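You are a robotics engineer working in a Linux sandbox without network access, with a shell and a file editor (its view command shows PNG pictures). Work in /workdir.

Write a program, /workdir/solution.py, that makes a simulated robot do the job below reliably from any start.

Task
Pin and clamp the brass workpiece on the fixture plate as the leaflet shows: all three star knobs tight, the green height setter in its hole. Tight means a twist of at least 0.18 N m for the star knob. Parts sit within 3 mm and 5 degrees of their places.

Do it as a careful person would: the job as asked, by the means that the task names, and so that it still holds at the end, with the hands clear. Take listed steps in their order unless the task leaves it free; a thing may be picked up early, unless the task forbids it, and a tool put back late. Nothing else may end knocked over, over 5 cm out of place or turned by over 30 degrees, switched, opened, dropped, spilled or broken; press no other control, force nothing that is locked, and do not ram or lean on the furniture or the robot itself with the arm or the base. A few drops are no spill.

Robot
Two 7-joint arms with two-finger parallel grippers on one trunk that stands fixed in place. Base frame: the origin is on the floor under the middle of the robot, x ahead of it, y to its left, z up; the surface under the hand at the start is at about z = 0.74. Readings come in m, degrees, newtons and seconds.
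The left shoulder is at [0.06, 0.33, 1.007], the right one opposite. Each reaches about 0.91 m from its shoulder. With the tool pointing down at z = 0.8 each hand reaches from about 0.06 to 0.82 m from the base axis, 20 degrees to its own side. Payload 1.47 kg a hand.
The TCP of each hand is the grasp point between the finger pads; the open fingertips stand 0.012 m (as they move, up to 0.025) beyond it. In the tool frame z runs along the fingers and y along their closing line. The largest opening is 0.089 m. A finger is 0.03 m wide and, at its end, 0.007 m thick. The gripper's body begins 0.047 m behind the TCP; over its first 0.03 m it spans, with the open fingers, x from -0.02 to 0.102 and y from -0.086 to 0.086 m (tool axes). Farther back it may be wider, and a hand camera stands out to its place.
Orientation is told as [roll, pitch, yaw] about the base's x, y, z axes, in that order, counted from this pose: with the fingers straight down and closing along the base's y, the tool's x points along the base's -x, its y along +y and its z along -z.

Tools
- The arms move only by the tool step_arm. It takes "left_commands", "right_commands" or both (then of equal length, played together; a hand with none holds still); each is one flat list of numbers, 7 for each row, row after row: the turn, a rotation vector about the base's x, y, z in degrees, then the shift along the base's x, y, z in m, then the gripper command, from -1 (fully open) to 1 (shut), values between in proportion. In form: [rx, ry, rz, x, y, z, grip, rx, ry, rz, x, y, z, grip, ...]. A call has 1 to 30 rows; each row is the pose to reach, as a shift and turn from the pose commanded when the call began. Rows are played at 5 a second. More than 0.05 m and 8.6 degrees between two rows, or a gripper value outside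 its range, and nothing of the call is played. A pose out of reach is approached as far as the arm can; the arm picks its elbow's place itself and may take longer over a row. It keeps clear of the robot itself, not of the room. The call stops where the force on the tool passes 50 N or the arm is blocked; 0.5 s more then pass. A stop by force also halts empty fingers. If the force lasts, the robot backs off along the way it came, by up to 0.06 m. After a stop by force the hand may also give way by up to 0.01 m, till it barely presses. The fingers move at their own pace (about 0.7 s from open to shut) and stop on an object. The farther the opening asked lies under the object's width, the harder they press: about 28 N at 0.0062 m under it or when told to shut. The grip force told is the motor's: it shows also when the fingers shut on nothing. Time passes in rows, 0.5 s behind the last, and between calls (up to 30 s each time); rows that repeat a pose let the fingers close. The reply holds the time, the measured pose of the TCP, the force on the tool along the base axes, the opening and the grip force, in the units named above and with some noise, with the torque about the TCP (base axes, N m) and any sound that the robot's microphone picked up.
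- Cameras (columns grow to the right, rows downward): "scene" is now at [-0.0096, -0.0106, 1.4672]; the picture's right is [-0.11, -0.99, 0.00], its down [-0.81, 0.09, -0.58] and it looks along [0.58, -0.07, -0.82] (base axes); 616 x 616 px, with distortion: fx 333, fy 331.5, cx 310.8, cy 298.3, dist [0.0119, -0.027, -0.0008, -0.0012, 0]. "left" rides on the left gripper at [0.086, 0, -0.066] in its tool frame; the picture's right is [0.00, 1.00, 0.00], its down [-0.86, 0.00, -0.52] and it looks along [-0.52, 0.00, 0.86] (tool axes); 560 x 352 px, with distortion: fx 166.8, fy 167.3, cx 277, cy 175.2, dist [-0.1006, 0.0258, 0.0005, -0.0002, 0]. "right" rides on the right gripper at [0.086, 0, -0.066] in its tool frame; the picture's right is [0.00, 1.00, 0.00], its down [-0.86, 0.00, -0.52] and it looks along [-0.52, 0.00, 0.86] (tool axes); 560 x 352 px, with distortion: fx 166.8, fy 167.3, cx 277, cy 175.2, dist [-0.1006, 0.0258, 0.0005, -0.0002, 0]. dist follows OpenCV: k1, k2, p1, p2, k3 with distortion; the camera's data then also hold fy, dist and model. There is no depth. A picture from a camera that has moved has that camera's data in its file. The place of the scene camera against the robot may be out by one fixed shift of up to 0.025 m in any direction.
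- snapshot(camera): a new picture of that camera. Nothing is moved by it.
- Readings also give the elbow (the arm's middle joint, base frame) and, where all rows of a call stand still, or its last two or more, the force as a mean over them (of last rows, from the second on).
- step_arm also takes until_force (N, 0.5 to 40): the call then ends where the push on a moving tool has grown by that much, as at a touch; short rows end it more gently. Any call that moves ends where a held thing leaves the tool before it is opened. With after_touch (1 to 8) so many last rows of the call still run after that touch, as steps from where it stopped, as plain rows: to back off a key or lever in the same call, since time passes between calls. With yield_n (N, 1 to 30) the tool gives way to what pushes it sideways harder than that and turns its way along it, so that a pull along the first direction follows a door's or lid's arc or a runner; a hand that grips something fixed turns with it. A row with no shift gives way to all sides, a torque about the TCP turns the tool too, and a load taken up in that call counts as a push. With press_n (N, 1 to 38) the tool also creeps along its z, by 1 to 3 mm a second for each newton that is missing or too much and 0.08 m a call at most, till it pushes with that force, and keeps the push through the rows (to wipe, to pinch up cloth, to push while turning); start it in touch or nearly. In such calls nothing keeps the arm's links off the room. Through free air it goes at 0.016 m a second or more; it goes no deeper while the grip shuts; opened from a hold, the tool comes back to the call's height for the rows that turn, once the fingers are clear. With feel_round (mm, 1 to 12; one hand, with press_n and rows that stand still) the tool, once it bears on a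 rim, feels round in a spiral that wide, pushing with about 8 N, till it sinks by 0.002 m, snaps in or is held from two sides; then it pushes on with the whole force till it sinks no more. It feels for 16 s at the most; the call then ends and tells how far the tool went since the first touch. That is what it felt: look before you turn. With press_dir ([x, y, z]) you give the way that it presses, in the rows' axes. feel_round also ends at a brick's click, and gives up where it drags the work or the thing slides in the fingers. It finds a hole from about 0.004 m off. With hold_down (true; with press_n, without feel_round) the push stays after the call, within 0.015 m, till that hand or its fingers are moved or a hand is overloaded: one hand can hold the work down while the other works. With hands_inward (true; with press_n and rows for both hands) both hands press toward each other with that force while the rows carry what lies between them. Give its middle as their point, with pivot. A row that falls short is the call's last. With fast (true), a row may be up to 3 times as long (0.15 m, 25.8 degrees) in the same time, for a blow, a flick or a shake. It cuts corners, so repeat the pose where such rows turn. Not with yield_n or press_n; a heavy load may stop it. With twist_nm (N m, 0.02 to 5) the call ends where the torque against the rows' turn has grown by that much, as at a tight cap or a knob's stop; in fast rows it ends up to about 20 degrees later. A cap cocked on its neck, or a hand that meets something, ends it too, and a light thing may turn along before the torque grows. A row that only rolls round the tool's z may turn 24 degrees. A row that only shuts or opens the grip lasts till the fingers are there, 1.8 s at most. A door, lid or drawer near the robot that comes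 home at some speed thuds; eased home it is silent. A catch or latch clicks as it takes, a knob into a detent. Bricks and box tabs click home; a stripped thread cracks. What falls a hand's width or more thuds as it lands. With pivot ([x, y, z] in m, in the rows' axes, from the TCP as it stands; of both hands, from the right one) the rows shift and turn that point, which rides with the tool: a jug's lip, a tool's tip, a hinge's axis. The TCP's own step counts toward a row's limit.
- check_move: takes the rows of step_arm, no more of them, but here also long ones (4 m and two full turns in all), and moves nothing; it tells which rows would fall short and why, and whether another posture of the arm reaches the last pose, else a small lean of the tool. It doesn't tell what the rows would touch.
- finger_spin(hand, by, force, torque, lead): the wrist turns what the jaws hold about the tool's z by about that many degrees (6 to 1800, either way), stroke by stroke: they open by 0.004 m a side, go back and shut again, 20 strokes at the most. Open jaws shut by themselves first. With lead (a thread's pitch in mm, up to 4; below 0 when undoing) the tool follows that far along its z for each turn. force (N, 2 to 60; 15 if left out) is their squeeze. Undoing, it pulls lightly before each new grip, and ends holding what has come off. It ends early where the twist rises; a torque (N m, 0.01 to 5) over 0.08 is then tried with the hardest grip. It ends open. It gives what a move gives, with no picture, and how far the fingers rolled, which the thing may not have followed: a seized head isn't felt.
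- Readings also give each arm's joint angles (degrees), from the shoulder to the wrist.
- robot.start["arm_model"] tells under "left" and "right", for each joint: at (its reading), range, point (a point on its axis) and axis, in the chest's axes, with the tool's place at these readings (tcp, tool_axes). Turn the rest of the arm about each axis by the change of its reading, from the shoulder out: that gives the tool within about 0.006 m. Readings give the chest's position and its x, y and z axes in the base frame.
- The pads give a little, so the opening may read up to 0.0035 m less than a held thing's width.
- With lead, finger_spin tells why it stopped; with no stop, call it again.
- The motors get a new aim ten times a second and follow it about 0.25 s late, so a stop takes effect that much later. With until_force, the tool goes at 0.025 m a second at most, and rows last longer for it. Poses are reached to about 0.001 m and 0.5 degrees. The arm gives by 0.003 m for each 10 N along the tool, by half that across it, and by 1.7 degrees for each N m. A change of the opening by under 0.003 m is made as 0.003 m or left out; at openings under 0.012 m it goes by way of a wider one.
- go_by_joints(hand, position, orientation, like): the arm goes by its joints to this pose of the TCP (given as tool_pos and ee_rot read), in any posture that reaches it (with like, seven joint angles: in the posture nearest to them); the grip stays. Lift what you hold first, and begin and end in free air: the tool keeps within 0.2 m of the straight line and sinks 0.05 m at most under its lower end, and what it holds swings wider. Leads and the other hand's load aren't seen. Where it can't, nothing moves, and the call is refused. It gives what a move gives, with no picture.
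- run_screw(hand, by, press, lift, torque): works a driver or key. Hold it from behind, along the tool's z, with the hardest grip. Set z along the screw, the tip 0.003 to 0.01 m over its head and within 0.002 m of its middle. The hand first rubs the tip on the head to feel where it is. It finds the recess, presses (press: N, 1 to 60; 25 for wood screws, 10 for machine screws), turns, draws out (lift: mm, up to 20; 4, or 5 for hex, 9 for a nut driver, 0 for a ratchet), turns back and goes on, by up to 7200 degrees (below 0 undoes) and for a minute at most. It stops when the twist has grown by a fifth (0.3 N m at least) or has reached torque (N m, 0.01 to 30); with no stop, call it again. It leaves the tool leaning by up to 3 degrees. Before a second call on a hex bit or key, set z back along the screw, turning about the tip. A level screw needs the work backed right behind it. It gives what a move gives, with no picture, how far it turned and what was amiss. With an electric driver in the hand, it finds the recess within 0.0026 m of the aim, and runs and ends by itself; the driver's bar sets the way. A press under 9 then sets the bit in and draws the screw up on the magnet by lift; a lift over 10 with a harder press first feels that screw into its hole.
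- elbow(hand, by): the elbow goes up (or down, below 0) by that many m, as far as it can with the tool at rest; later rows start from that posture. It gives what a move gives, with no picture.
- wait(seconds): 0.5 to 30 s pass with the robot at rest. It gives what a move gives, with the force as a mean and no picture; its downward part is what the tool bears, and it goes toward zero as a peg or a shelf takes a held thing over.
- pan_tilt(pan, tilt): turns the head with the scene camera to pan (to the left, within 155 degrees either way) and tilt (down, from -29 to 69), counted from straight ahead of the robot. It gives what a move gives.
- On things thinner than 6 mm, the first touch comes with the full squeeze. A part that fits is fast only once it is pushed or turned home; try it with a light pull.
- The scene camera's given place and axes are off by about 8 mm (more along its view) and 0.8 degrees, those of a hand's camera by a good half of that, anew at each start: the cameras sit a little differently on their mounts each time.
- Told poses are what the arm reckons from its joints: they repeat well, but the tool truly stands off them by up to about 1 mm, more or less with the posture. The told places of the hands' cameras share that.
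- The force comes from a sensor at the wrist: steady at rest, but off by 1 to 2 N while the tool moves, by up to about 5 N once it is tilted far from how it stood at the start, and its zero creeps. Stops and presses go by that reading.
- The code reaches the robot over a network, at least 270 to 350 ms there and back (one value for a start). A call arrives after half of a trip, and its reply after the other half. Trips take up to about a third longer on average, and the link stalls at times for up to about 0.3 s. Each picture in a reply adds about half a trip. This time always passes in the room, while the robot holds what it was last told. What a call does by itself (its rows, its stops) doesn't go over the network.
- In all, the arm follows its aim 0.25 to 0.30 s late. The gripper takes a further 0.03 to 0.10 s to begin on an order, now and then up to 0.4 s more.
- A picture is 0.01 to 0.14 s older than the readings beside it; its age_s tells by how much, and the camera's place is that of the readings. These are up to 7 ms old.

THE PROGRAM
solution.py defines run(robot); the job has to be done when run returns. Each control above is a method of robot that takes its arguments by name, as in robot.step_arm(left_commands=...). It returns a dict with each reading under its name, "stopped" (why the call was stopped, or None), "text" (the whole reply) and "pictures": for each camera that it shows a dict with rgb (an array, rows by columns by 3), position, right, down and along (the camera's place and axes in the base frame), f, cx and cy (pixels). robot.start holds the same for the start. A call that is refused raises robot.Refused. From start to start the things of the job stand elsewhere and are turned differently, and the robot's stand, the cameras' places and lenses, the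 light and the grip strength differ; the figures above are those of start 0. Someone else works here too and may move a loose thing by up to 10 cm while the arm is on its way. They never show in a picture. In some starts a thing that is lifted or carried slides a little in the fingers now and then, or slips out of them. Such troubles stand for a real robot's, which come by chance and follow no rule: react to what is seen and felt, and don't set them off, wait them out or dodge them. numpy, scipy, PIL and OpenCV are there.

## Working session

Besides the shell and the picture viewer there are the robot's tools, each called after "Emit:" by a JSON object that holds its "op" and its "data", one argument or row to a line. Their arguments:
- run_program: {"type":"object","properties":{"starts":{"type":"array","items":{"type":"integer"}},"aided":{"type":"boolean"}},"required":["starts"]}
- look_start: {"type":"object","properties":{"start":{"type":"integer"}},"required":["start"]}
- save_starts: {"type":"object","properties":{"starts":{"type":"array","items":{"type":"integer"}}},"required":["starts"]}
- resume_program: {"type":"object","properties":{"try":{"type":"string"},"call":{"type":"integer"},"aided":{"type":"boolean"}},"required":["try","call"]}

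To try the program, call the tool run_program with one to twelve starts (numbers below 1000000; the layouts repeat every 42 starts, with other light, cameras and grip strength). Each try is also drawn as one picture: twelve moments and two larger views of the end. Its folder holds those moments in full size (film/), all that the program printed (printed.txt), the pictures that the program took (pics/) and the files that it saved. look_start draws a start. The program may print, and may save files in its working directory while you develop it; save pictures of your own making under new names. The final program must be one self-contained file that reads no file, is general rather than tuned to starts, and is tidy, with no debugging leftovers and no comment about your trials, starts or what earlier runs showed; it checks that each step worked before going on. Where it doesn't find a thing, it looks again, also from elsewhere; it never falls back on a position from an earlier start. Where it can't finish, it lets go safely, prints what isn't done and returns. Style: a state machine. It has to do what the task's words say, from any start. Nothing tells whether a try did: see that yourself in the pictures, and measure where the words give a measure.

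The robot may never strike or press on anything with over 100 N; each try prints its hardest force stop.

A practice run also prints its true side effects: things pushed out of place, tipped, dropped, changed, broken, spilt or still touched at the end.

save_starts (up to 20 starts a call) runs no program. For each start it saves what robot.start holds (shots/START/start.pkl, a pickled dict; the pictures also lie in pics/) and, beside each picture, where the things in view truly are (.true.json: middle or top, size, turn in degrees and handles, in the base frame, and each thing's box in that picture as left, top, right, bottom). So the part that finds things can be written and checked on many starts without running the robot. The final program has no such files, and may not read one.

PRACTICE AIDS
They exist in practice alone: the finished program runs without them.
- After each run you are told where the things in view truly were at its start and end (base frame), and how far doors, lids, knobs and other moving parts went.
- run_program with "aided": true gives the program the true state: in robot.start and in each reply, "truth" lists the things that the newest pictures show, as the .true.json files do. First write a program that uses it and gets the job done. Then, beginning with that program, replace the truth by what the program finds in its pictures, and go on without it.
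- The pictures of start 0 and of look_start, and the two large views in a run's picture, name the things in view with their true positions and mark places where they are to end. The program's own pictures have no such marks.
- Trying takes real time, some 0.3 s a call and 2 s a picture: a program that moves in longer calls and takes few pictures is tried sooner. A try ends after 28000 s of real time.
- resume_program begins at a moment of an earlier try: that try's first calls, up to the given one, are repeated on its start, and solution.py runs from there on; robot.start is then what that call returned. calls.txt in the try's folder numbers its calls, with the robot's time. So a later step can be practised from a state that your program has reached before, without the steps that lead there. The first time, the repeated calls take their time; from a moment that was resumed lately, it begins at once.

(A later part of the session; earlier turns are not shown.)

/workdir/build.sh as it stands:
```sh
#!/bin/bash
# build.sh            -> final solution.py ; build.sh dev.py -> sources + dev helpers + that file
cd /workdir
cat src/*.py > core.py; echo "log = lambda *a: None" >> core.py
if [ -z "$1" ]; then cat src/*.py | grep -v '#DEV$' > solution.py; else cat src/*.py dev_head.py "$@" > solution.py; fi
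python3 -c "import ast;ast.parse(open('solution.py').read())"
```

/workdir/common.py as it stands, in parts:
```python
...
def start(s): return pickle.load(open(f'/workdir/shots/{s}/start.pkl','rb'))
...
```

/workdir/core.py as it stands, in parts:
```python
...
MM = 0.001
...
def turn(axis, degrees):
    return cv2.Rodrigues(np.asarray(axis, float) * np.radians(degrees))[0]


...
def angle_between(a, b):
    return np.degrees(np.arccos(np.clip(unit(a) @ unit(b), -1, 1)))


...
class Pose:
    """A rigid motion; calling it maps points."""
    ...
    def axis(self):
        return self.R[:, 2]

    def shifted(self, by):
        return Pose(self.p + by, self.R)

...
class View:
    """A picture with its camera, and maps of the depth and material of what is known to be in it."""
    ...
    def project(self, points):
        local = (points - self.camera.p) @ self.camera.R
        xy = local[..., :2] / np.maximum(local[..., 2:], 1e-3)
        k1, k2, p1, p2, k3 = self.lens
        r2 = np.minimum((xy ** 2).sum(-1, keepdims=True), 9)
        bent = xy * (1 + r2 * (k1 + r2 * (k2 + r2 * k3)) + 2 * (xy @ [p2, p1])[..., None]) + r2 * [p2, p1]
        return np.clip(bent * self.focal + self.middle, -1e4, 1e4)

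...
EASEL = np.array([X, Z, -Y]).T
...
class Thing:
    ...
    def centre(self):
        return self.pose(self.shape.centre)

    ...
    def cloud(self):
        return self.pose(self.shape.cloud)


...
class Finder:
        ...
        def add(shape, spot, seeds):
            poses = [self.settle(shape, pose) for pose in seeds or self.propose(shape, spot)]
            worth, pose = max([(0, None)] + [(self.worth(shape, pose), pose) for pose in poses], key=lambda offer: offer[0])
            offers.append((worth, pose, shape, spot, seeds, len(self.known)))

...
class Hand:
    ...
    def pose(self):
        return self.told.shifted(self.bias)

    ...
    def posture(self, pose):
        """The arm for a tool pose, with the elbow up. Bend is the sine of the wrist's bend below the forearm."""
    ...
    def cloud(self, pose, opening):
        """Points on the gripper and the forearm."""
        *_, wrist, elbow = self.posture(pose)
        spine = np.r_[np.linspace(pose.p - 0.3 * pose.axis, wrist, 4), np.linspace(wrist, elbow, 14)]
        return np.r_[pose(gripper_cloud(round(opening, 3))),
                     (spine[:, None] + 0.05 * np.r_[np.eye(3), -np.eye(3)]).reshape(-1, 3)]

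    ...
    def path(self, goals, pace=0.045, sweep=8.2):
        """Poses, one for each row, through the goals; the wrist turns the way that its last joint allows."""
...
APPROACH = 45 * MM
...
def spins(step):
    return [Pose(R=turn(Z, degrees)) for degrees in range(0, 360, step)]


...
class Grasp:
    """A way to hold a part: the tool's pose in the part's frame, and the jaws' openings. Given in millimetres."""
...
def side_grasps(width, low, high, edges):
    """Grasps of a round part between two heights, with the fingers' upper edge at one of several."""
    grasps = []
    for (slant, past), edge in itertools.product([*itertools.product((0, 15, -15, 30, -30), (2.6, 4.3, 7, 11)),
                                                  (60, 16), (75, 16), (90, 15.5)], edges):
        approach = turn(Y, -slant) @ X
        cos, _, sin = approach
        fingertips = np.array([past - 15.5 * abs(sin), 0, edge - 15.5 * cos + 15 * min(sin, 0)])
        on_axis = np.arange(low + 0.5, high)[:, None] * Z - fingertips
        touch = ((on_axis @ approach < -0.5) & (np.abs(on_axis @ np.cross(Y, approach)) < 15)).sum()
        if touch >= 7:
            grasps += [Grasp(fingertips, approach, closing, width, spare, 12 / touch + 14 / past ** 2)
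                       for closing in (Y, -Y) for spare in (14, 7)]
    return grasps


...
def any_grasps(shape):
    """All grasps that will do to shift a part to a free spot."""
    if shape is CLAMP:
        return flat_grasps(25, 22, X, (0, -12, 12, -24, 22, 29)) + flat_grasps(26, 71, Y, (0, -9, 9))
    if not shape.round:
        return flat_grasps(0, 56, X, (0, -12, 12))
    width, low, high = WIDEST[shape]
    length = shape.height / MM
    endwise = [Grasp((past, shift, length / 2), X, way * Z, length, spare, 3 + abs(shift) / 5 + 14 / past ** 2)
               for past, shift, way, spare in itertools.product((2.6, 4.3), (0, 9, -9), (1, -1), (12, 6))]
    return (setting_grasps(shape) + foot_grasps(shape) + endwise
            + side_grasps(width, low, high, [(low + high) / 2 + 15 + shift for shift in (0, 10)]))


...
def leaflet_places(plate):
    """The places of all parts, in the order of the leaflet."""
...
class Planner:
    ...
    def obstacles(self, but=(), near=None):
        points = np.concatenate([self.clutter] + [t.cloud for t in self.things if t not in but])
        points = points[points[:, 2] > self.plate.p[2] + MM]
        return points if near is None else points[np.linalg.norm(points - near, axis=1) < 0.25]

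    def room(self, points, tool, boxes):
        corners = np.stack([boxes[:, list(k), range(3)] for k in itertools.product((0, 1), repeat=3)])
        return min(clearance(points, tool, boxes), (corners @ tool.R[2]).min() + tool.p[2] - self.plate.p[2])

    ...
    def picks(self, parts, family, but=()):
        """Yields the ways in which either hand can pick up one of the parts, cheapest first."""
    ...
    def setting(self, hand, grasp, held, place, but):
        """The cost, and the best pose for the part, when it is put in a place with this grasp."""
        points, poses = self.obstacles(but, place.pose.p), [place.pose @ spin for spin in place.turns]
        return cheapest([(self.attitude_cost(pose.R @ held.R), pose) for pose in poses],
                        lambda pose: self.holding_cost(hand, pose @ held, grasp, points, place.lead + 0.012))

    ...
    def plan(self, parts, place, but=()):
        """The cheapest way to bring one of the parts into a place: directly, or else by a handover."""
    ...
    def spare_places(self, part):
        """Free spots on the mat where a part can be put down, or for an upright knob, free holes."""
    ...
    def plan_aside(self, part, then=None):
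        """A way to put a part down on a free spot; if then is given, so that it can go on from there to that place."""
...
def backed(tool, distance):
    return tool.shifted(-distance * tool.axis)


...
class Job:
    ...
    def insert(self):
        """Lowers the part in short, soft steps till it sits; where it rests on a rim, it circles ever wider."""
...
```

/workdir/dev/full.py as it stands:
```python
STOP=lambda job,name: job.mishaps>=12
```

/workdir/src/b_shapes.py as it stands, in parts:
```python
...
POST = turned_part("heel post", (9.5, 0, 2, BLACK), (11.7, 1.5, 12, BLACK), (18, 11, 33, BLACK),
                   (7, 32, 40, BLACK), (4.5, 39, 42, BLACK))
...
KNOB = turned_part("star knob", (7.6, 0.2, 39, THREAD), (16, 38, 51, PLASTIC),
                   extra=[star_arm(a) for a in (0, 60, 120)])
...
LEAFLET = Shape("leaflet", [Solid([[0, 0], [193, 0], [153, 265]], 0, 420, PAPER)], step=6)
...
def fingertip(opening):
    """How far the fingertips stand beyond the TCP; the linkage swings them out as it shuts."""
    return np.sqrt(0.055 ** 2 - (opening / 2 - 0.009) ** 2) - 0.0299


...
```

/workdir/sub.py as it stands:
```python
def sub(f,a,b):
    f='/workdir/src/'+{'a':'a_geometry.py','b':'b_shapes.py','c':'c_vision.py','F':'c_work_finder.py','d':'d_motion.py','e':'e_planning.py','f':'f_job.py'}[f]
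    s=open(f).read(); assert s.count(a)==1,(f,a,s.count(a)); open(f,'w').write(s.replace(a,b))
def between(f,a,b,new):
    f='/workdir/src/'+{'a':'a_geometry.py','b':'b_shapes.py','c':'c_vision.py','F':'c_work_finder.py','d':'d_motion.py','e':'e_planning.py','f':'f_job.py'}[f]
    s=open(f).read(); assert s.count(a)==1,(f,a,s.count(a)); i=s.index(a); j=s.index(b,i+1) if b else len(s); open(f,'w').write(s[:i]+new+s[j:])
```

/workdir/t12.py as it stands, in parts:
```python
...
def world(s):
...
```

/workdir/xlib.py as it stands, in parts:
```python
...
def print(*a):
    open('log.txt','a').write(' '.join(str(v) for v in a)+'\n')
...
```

View /workdir/v/a.png

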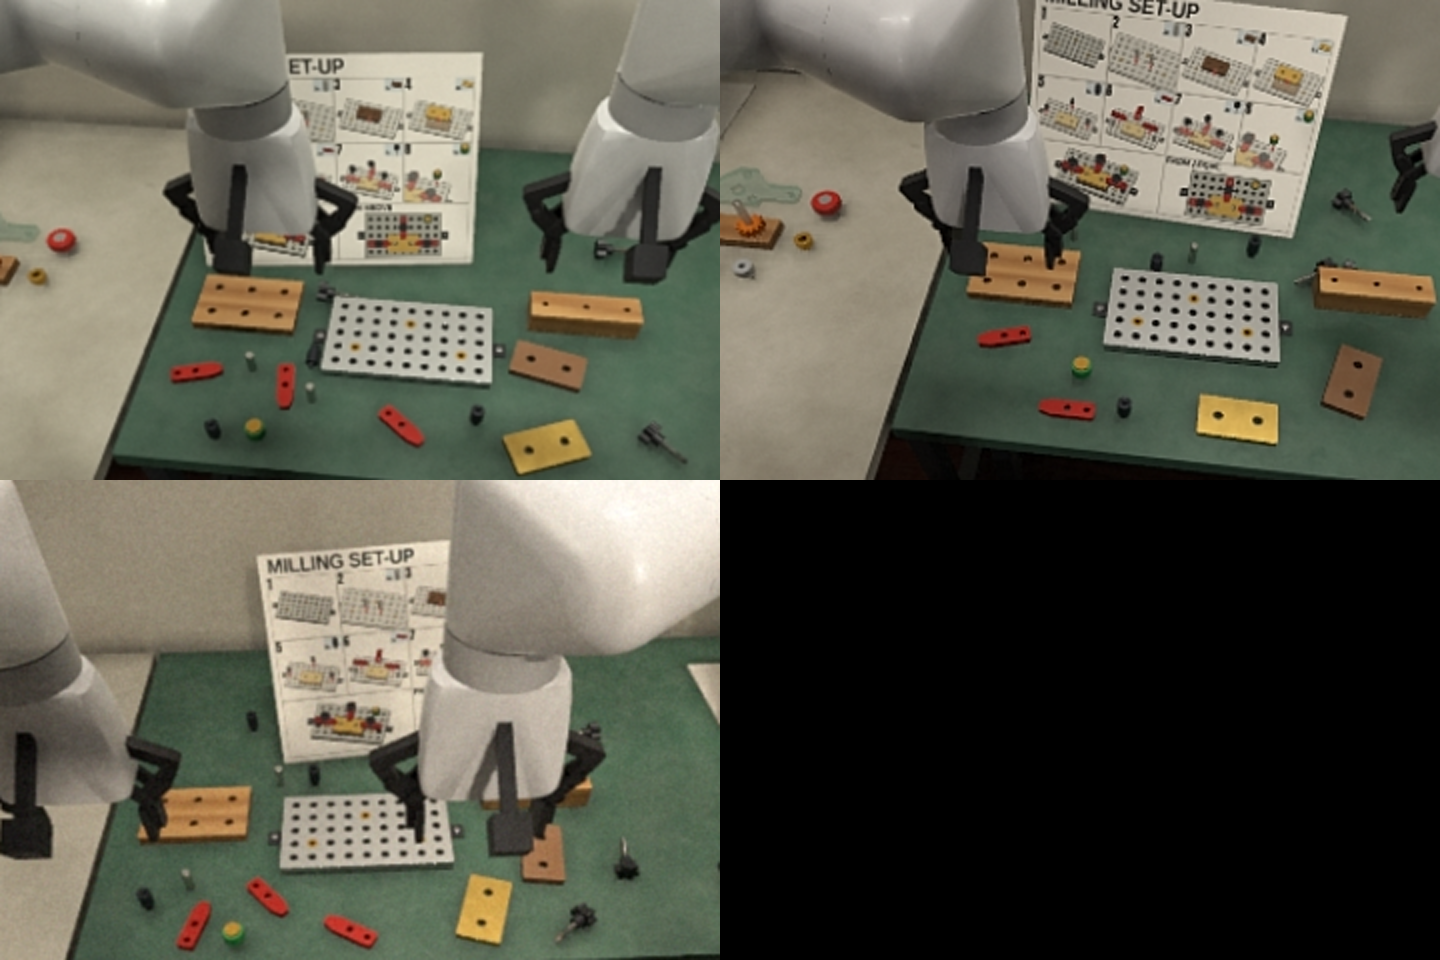

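```bash
cd /workdir; cat > /tmp/e.py <<'EOF'
from sub import *
sub('e', """(60, 16), (75, 16), (90, 15.5)], edges):""", """(45, 16), (60, 16), (75, 16), (90, 15.5)], edges):""")
sub('e', """               for past, shift, way, spare in itertools.product((2.6, 4.3), (0, 9, -9), (1, -1), (12, 6))]
""", """               for past, shift, way, spare in itertools.product((2.6, 4.3), (0, 9, -9), (1, -1), (12, 6))]
    if shape is KNOB:
        endwise += [Grasp((-9, shift, 57), X, way * Z, 14, 12, 6 + abs(shift) / 5) for shift in (0, 7, -7) for way in (1, -1)]
""")
EOF
python3 /tmp/e.py; ./build.sh dev/full.py; cat > /tmp/d.py <<'EOF'
import sys; sys.path.insert(0,'/workdir')
from t12 import *
v=View(start(40)['pictures']['scene'])
def ground(px):
    from scipy.optimize import least_squares
    return least_squares(lambda p:v.project(np.r_[p,0.74])-px,[0.7,0]).x
a,b=ground((262,251)),ground((312.5,246)); print(a,b)
for s,label in ((30,'right knob'),(39,'right knob'),(40,'right post')):
    P=world(s)
    if s==40:
        L=next(t for t in P.things if t.shape is LEAFLET); print(L.pose.p,L.cloud[L.cloud[:,2]<0.745].min(0),L.cloud[L.cloud[:,2]<0.745].max(0))
        L.pose=Pose(np.r_[a,0.74],turn(Z,np.degrees(np.arctan2(*(b-a)[::-1]))+90)@EASEL); print(L.cloud[L.cloud[:,2]<0.745].min(0),L.cloud[L.cloud[:,2]<0.745].max(0))
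    c={30:(0.646,0.154),39:(0.668,-0.304),40:(0.912,0.168)}[s]
    part=min(P.things,key=lambda t:np.linalg.norm(t.centre[:2]-c))
    P.things=[t for t in P.things if t is part or t.shape is not part.shape]
    pl=next(p for p in leaflet_places(P.plate) if p.label==label)
    for cost,pick in itertools.islice(P.picks([part],any_grasps),4):
        tool=pick.pose@pick.held
        print(s,round(cost,1),pick.hand.name,pick.grasp.width,tool.axis.round(2),tool.R[:,1].round(2),round(pick.hand.posture(tool).stretch,3),'set',[round(min(P.setting(pick.hand,pick.grasp,pick.held,p,(part,))[0] for p in P.spare_places(Thing(part.shape,pick.pose))),1)])
    t=time.time(); print(P.plan([part],pl).cost,bool(P.plan_aside(part,pl)),time.time()-t)
EOF
python3 /tmp/d.py
```

```text
[0.83 0.11] [ 0.85 -0.05]
30 7.0 left 0.014 [-0.01  0.21 -0.98] [ 0.03 -0.98 -0.21] 0.549 set [np.float64(0.4)]
30 7.1 right 0.0325 [ 0.49 -0.06 -0.87] [ 0.87 -0.07  0.49] 0.628 set [inf]
30 7.2 left 0.014 [-0.18  0.2  -0.96] [ 0.03 -0.98 -0.21] 0.596 set [np.float64(0.5)]
30 7.2 left 0.014 [ 0.17  0.21 -0.96] [ 0.03 -0.98 -0.21] 0.504 set [np.float64(0.5)]
inf True 3.3289668560028076
39 8.0 right 0.014 [-0.17  0.04 -0.98] [-0.24 -0.97 -0.  ] 0.595 set [np.float64(0.3)]
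39 8.4 right 0.014 [ 0.  0. -1.] [-0.24 -0.97 -0.  ] 0.547 set [np.float64(0.2)]
39 9.1 right 0.014 [-0.17  0.04 -0.98] [0.24 0.97 0.  ] 0.595 set [np.float64(0.3)]
39 9.5 right 0.014 [ 0.  0. -1.] [0.24 0.97 0.  ] 0.547 set [np.float64(0.2)]
inf True 2.792766571044922
[0.93 0.2  0.74] [ 0.93 -0.22  0.74] [1.12 0.2  0.74]
[ 0.83 -0.3   0.74] [1.07 0.13 0.74]
inf False 0.333939790725708
```

```bash
cd /workdir; cat > /tmp/d.py <<'EOF'
import sys; sys.path.insert(0,'/workdir')
from t12 import *
P=world(40); a,b=np.array([.83,.11]),np.array([.85,-.05])
L=next(t for t in P.things if t.shape is LEAFLET)
L.pose=Pose(np.r_[a,0.74],turn(Z,np.degrees(np.arctan2(*(b-a)[::-1]))+90)@EASEL)
part=min(P.things,key=lambda t:np.linalg.norm(t.centre[:2]-(0.912,0.168)))
h=P.hands[0]; pts=P.obstacles((part,),part.centre); rows=[]
for g in any_grasps(POST):
    for s in spins(10):
        tool=part.pose@s@g.tool; po=h.posture(tool)
        if po.stretch<0.66: rows.append((round(po.stretch,3),round(h.posture(tool.shifted(.03*Z)).stretch,3),round(angle_between(tool.axis,-Z)),round(po.roll),round(po.bend,2),round(P.room(pts,tool,g.boxes)/MM,1),round(g.cost,1),(g.tool(fingertip(g.width)*Z)/MM).round(1).tolist()))
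rows.sort()
seen=set()
for r in rows:
    k=(r[2],abs(r[3])>90,tuple(r[-1]))
    if k not in seen and r[2]<70 and r[5]>-3: seen.add(k); print(*r)
EOF
python3 /tmp/d.py | head -30
```

```text
0.618 0.61 60 17 -0.27 2.7 2.3 [-3.4, 0.0, 16.1]
0.62 0.612 60 15 -0.26 2.7 1.1 [-0.8, 0.0, 16.1]
0.621 0.614 60 11 -0.24 7.4 1.1 [3.2, 0.0, 26.1]
0.624 0.616 60 12 -0.24 2.7 0.7 [3.2, 0.0, 16.1]
```

```bash
cd /workdir; sed -i 's/if po.stretch<0.66/if po.stretch<0.70/; s/r\[2\]<70 and r\[5\]>-3/r[2]<80/' /tmp/d.py; python3 /tmp/d.py | head -30; python3 -c "
from common import start
import numpy as np
m=start(0)['arm_model']['left']
for k in m: print(k,np.round(m[k],3).tolist())"
```

```text
0.618 0.61 60 -163 -0.27 -37.4 2.3 [-3.4, 0.0, 16.1]
0.618 0.61 60 17 -0.27 2.7 2.3 [-3.4, 0.0, 16.1]
0.62 0.612 60 -165 -0.26 -37.4 1.1 [-0.8, 0.0, 16.1]
0.62 0.612 60 15 -0.26 2.7 1.1 [-0.8, 0.0, 16.1]
0.621 0.614 60 -169 -0.24 -27.4 1.1 [3.2, 0.0, 26.1]
0.621 0.614 60 11 -0.24 7.4 1.1 [3.2, 0.0, 26.1]
0.624 0.616 60 -168 -0.24 -37.4 0.7 [3.2, 0.0, 16.1]
0.624 0.616 60 12 -0.24 2.7 0.7 [3.2, 0.0, 16.1]
0.624 0.617 75 -125 -0.38 0.4 3.6 [-1.4, 0.0, 18.1]
0.624 0.617 75 55 -0.38 -63.4 3.6 [-1.4, 0.0, 18.1]
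0.625 0.619 75 -124 -0.37 0.6 1.6 [0.3, 0.0, 18.1]
0.625 0.619 75 -123 -0.36 9.1 1.1 [3.0, 0.0, 28.1]
0.625 0.619 75 -59 -0.36 -53.4 1.1 [3.0, 0.0, 28.1]
0.625 0.619 75 -57 -0.37 -63.4 1.6 [0.3, 0.0, 18.1]
0.627 0.621 75 -123 -0.37 0.9 0.8 [3.0, 0.0, 18.1]
0.627 0.621 75 -59 -0.36 -63.4 0.8 [3.0, 0.0, 18.1]
0.628 0.622 75 -121 -0.35 9.1 0.7 [7.0, 0.0, 28.1]
0.628 0.622 75 -61 -0.35 -53.4 0.7 [7.0, 0.0, 28.1]
0.629 0.62 60 -166 -0.24 -53.9 1.6 [3.2, 0.0, -0.4]
0.629 0.62 60 14 -0.24 -13.8 1.6 [3.2, 0.0, -0.4]
0.63 0.624 75 -121 -0.35 0.9 0.7 [7.0, 0.0, 18.1]
0.63 0.624 75 59 -0.35 -63.4 0.7 [7.0, 0.0, 18.1]
0.631 0.624 75 -124 -0.37 -13.3 2.0 [3.0, 0.0, 1.6]
0.631 0.624 75 -58 -0.36 -79.9 2.0 [3.0, 0.0, 1.6]
0.634 0.627 75 -122 -0.35 -13.3 1.6 [7.0, 0.0, 1.6]
0.634 0.627 75 58 -0.35 -79.9 1.6 [7.0, 0.0, 1.6]
0.671 0.67 30 -179 0.66 -2.2 2.8 [4.0, 0.0, 22.7]
0.671 0.67 30 -179 0.67 0.3 4.3 [4.0, 0.0, 30.8]
0.671 0.67 30 1 0.66 -2.2 2.8 [-4.0, 0.0, 22.7]
0.671 0.67 30 1 0.67 0.3 4.3 [-4.0, 0.0, 30.8]
at [83.59, -40.99, -46.11, 119.59, -28.29, 91.25, -135.2]
range [[-175.0, 175.0], [-116.0, 118.0], [-175.0, 175.0], [-3.0, 181.0], [-175.0, 175.0], [-95.0, 178.0], [-175.0, 175.0]]
point [[0.06, 0.33, 0.0], [0.06, 0.33, 0.0], [0.038, 0.521, 0.221], [0.079, 0.498, 0.245], [0.347, 0.284, 0.321], [0.347, 0.284, 0.321], [0.401, 0.23, 0.224]]
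axis [[0.0, 0.0, -1.0], [0.994, 0.112, 0.0], [0.073, -0.652, -0.755], [0.628, 0.618, -0.473], [-0.71, 0.704, -0.023], [0.704, 0.71, 0.001], [-0.002, -0.0, 1.0]]Traceback (most recent call last):
  File "<string>", line 5, in <module>
    for k in m: print(k,np.round(m[k],3).tolist())
                        ~~~~~~~~^^^^^^^^
    return _wrapfunc(a, 'round', decimals=decimals, out=out)
    return _wrapit(obj, method, *args, **kwds)
    result = getattr(arr, method)(*args, **kwds)
numpy._core._exceptions._UFuncOutputCastingError: Cannot cast ufunc 'multiply' output from dtype('float64') to dtype('bool') with casting rule 'same_kind'
```

```bash
cd /workdir; cat > /tmp/e.py <<'EOF'
from sub import *
sub('e', """(45, 16), (60, 16), (75, 16), (90, 15.5)], edges):""", """(-45, 7), (60, 16), (75, 16), (90, 15.5)], edges):""")
EOF
python3 /tmp/e.py; ./build.sh dev/full.py; sed -i 's/r\[2\]<80/r[2]<55/' /tmp/d.py; cat >> /tmp/d.py <<'EOF'
pl=next(p for p in leaflet_places(P.plate) if p.label=='right post')
P.things=[t for t in P.things if t is part or t.shape is not part.shape]
a=P.plan_aside(part,pl)
if a:
    for tool in (a.pick.pose@a.pick.held,backed(a.pick.pose@a.pick.held,APPROACH),a.place.pose@a.pick.held): print(a.cost,tool.p.round(3),tool.axis.round(2),np.round(h.posture(tool)[:3],3))
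EOF
python3 /tmp/d.py | head -30
```

```text
0.627 0.623 45 -178 0.15 -6.4 1.2 [-4.0, 0.0, 15.4]
0.627 0.623 45 2 0.15 4.5 1.2 [-4.0, 0.0, 15.4]
0.671 0.67 30 -179 0.66 -2.2 2.8 [4.0, 0.0, 22.7]
0.671 0.67 30 -179 0.67 0.3 4.3 [4.0, 0.0, 30.8]
0.671 0.67 30 1 0.66 -2.2 2.8 [-4.0, 0.0, 22.7]
0.671 0.67 30 1 0.67 0.3 4.3 [-4.0, 0.0, 30.8]
4.9599312588047475 [0.89 0.17 0.77] [ 0.66 -0.24 -0.71] [  0.63 -23.77   0.17]
4.9599312588047475 [0.86 0.19 0.81] [ 0.66 -0.24 -0.71] [  0.59 -29.22   0.07]
4.9599312588047475 [ 0.49 -0.06  0.77] [ 0.64  0.3  -0.71] [  0.48 118.35   0.31]
```

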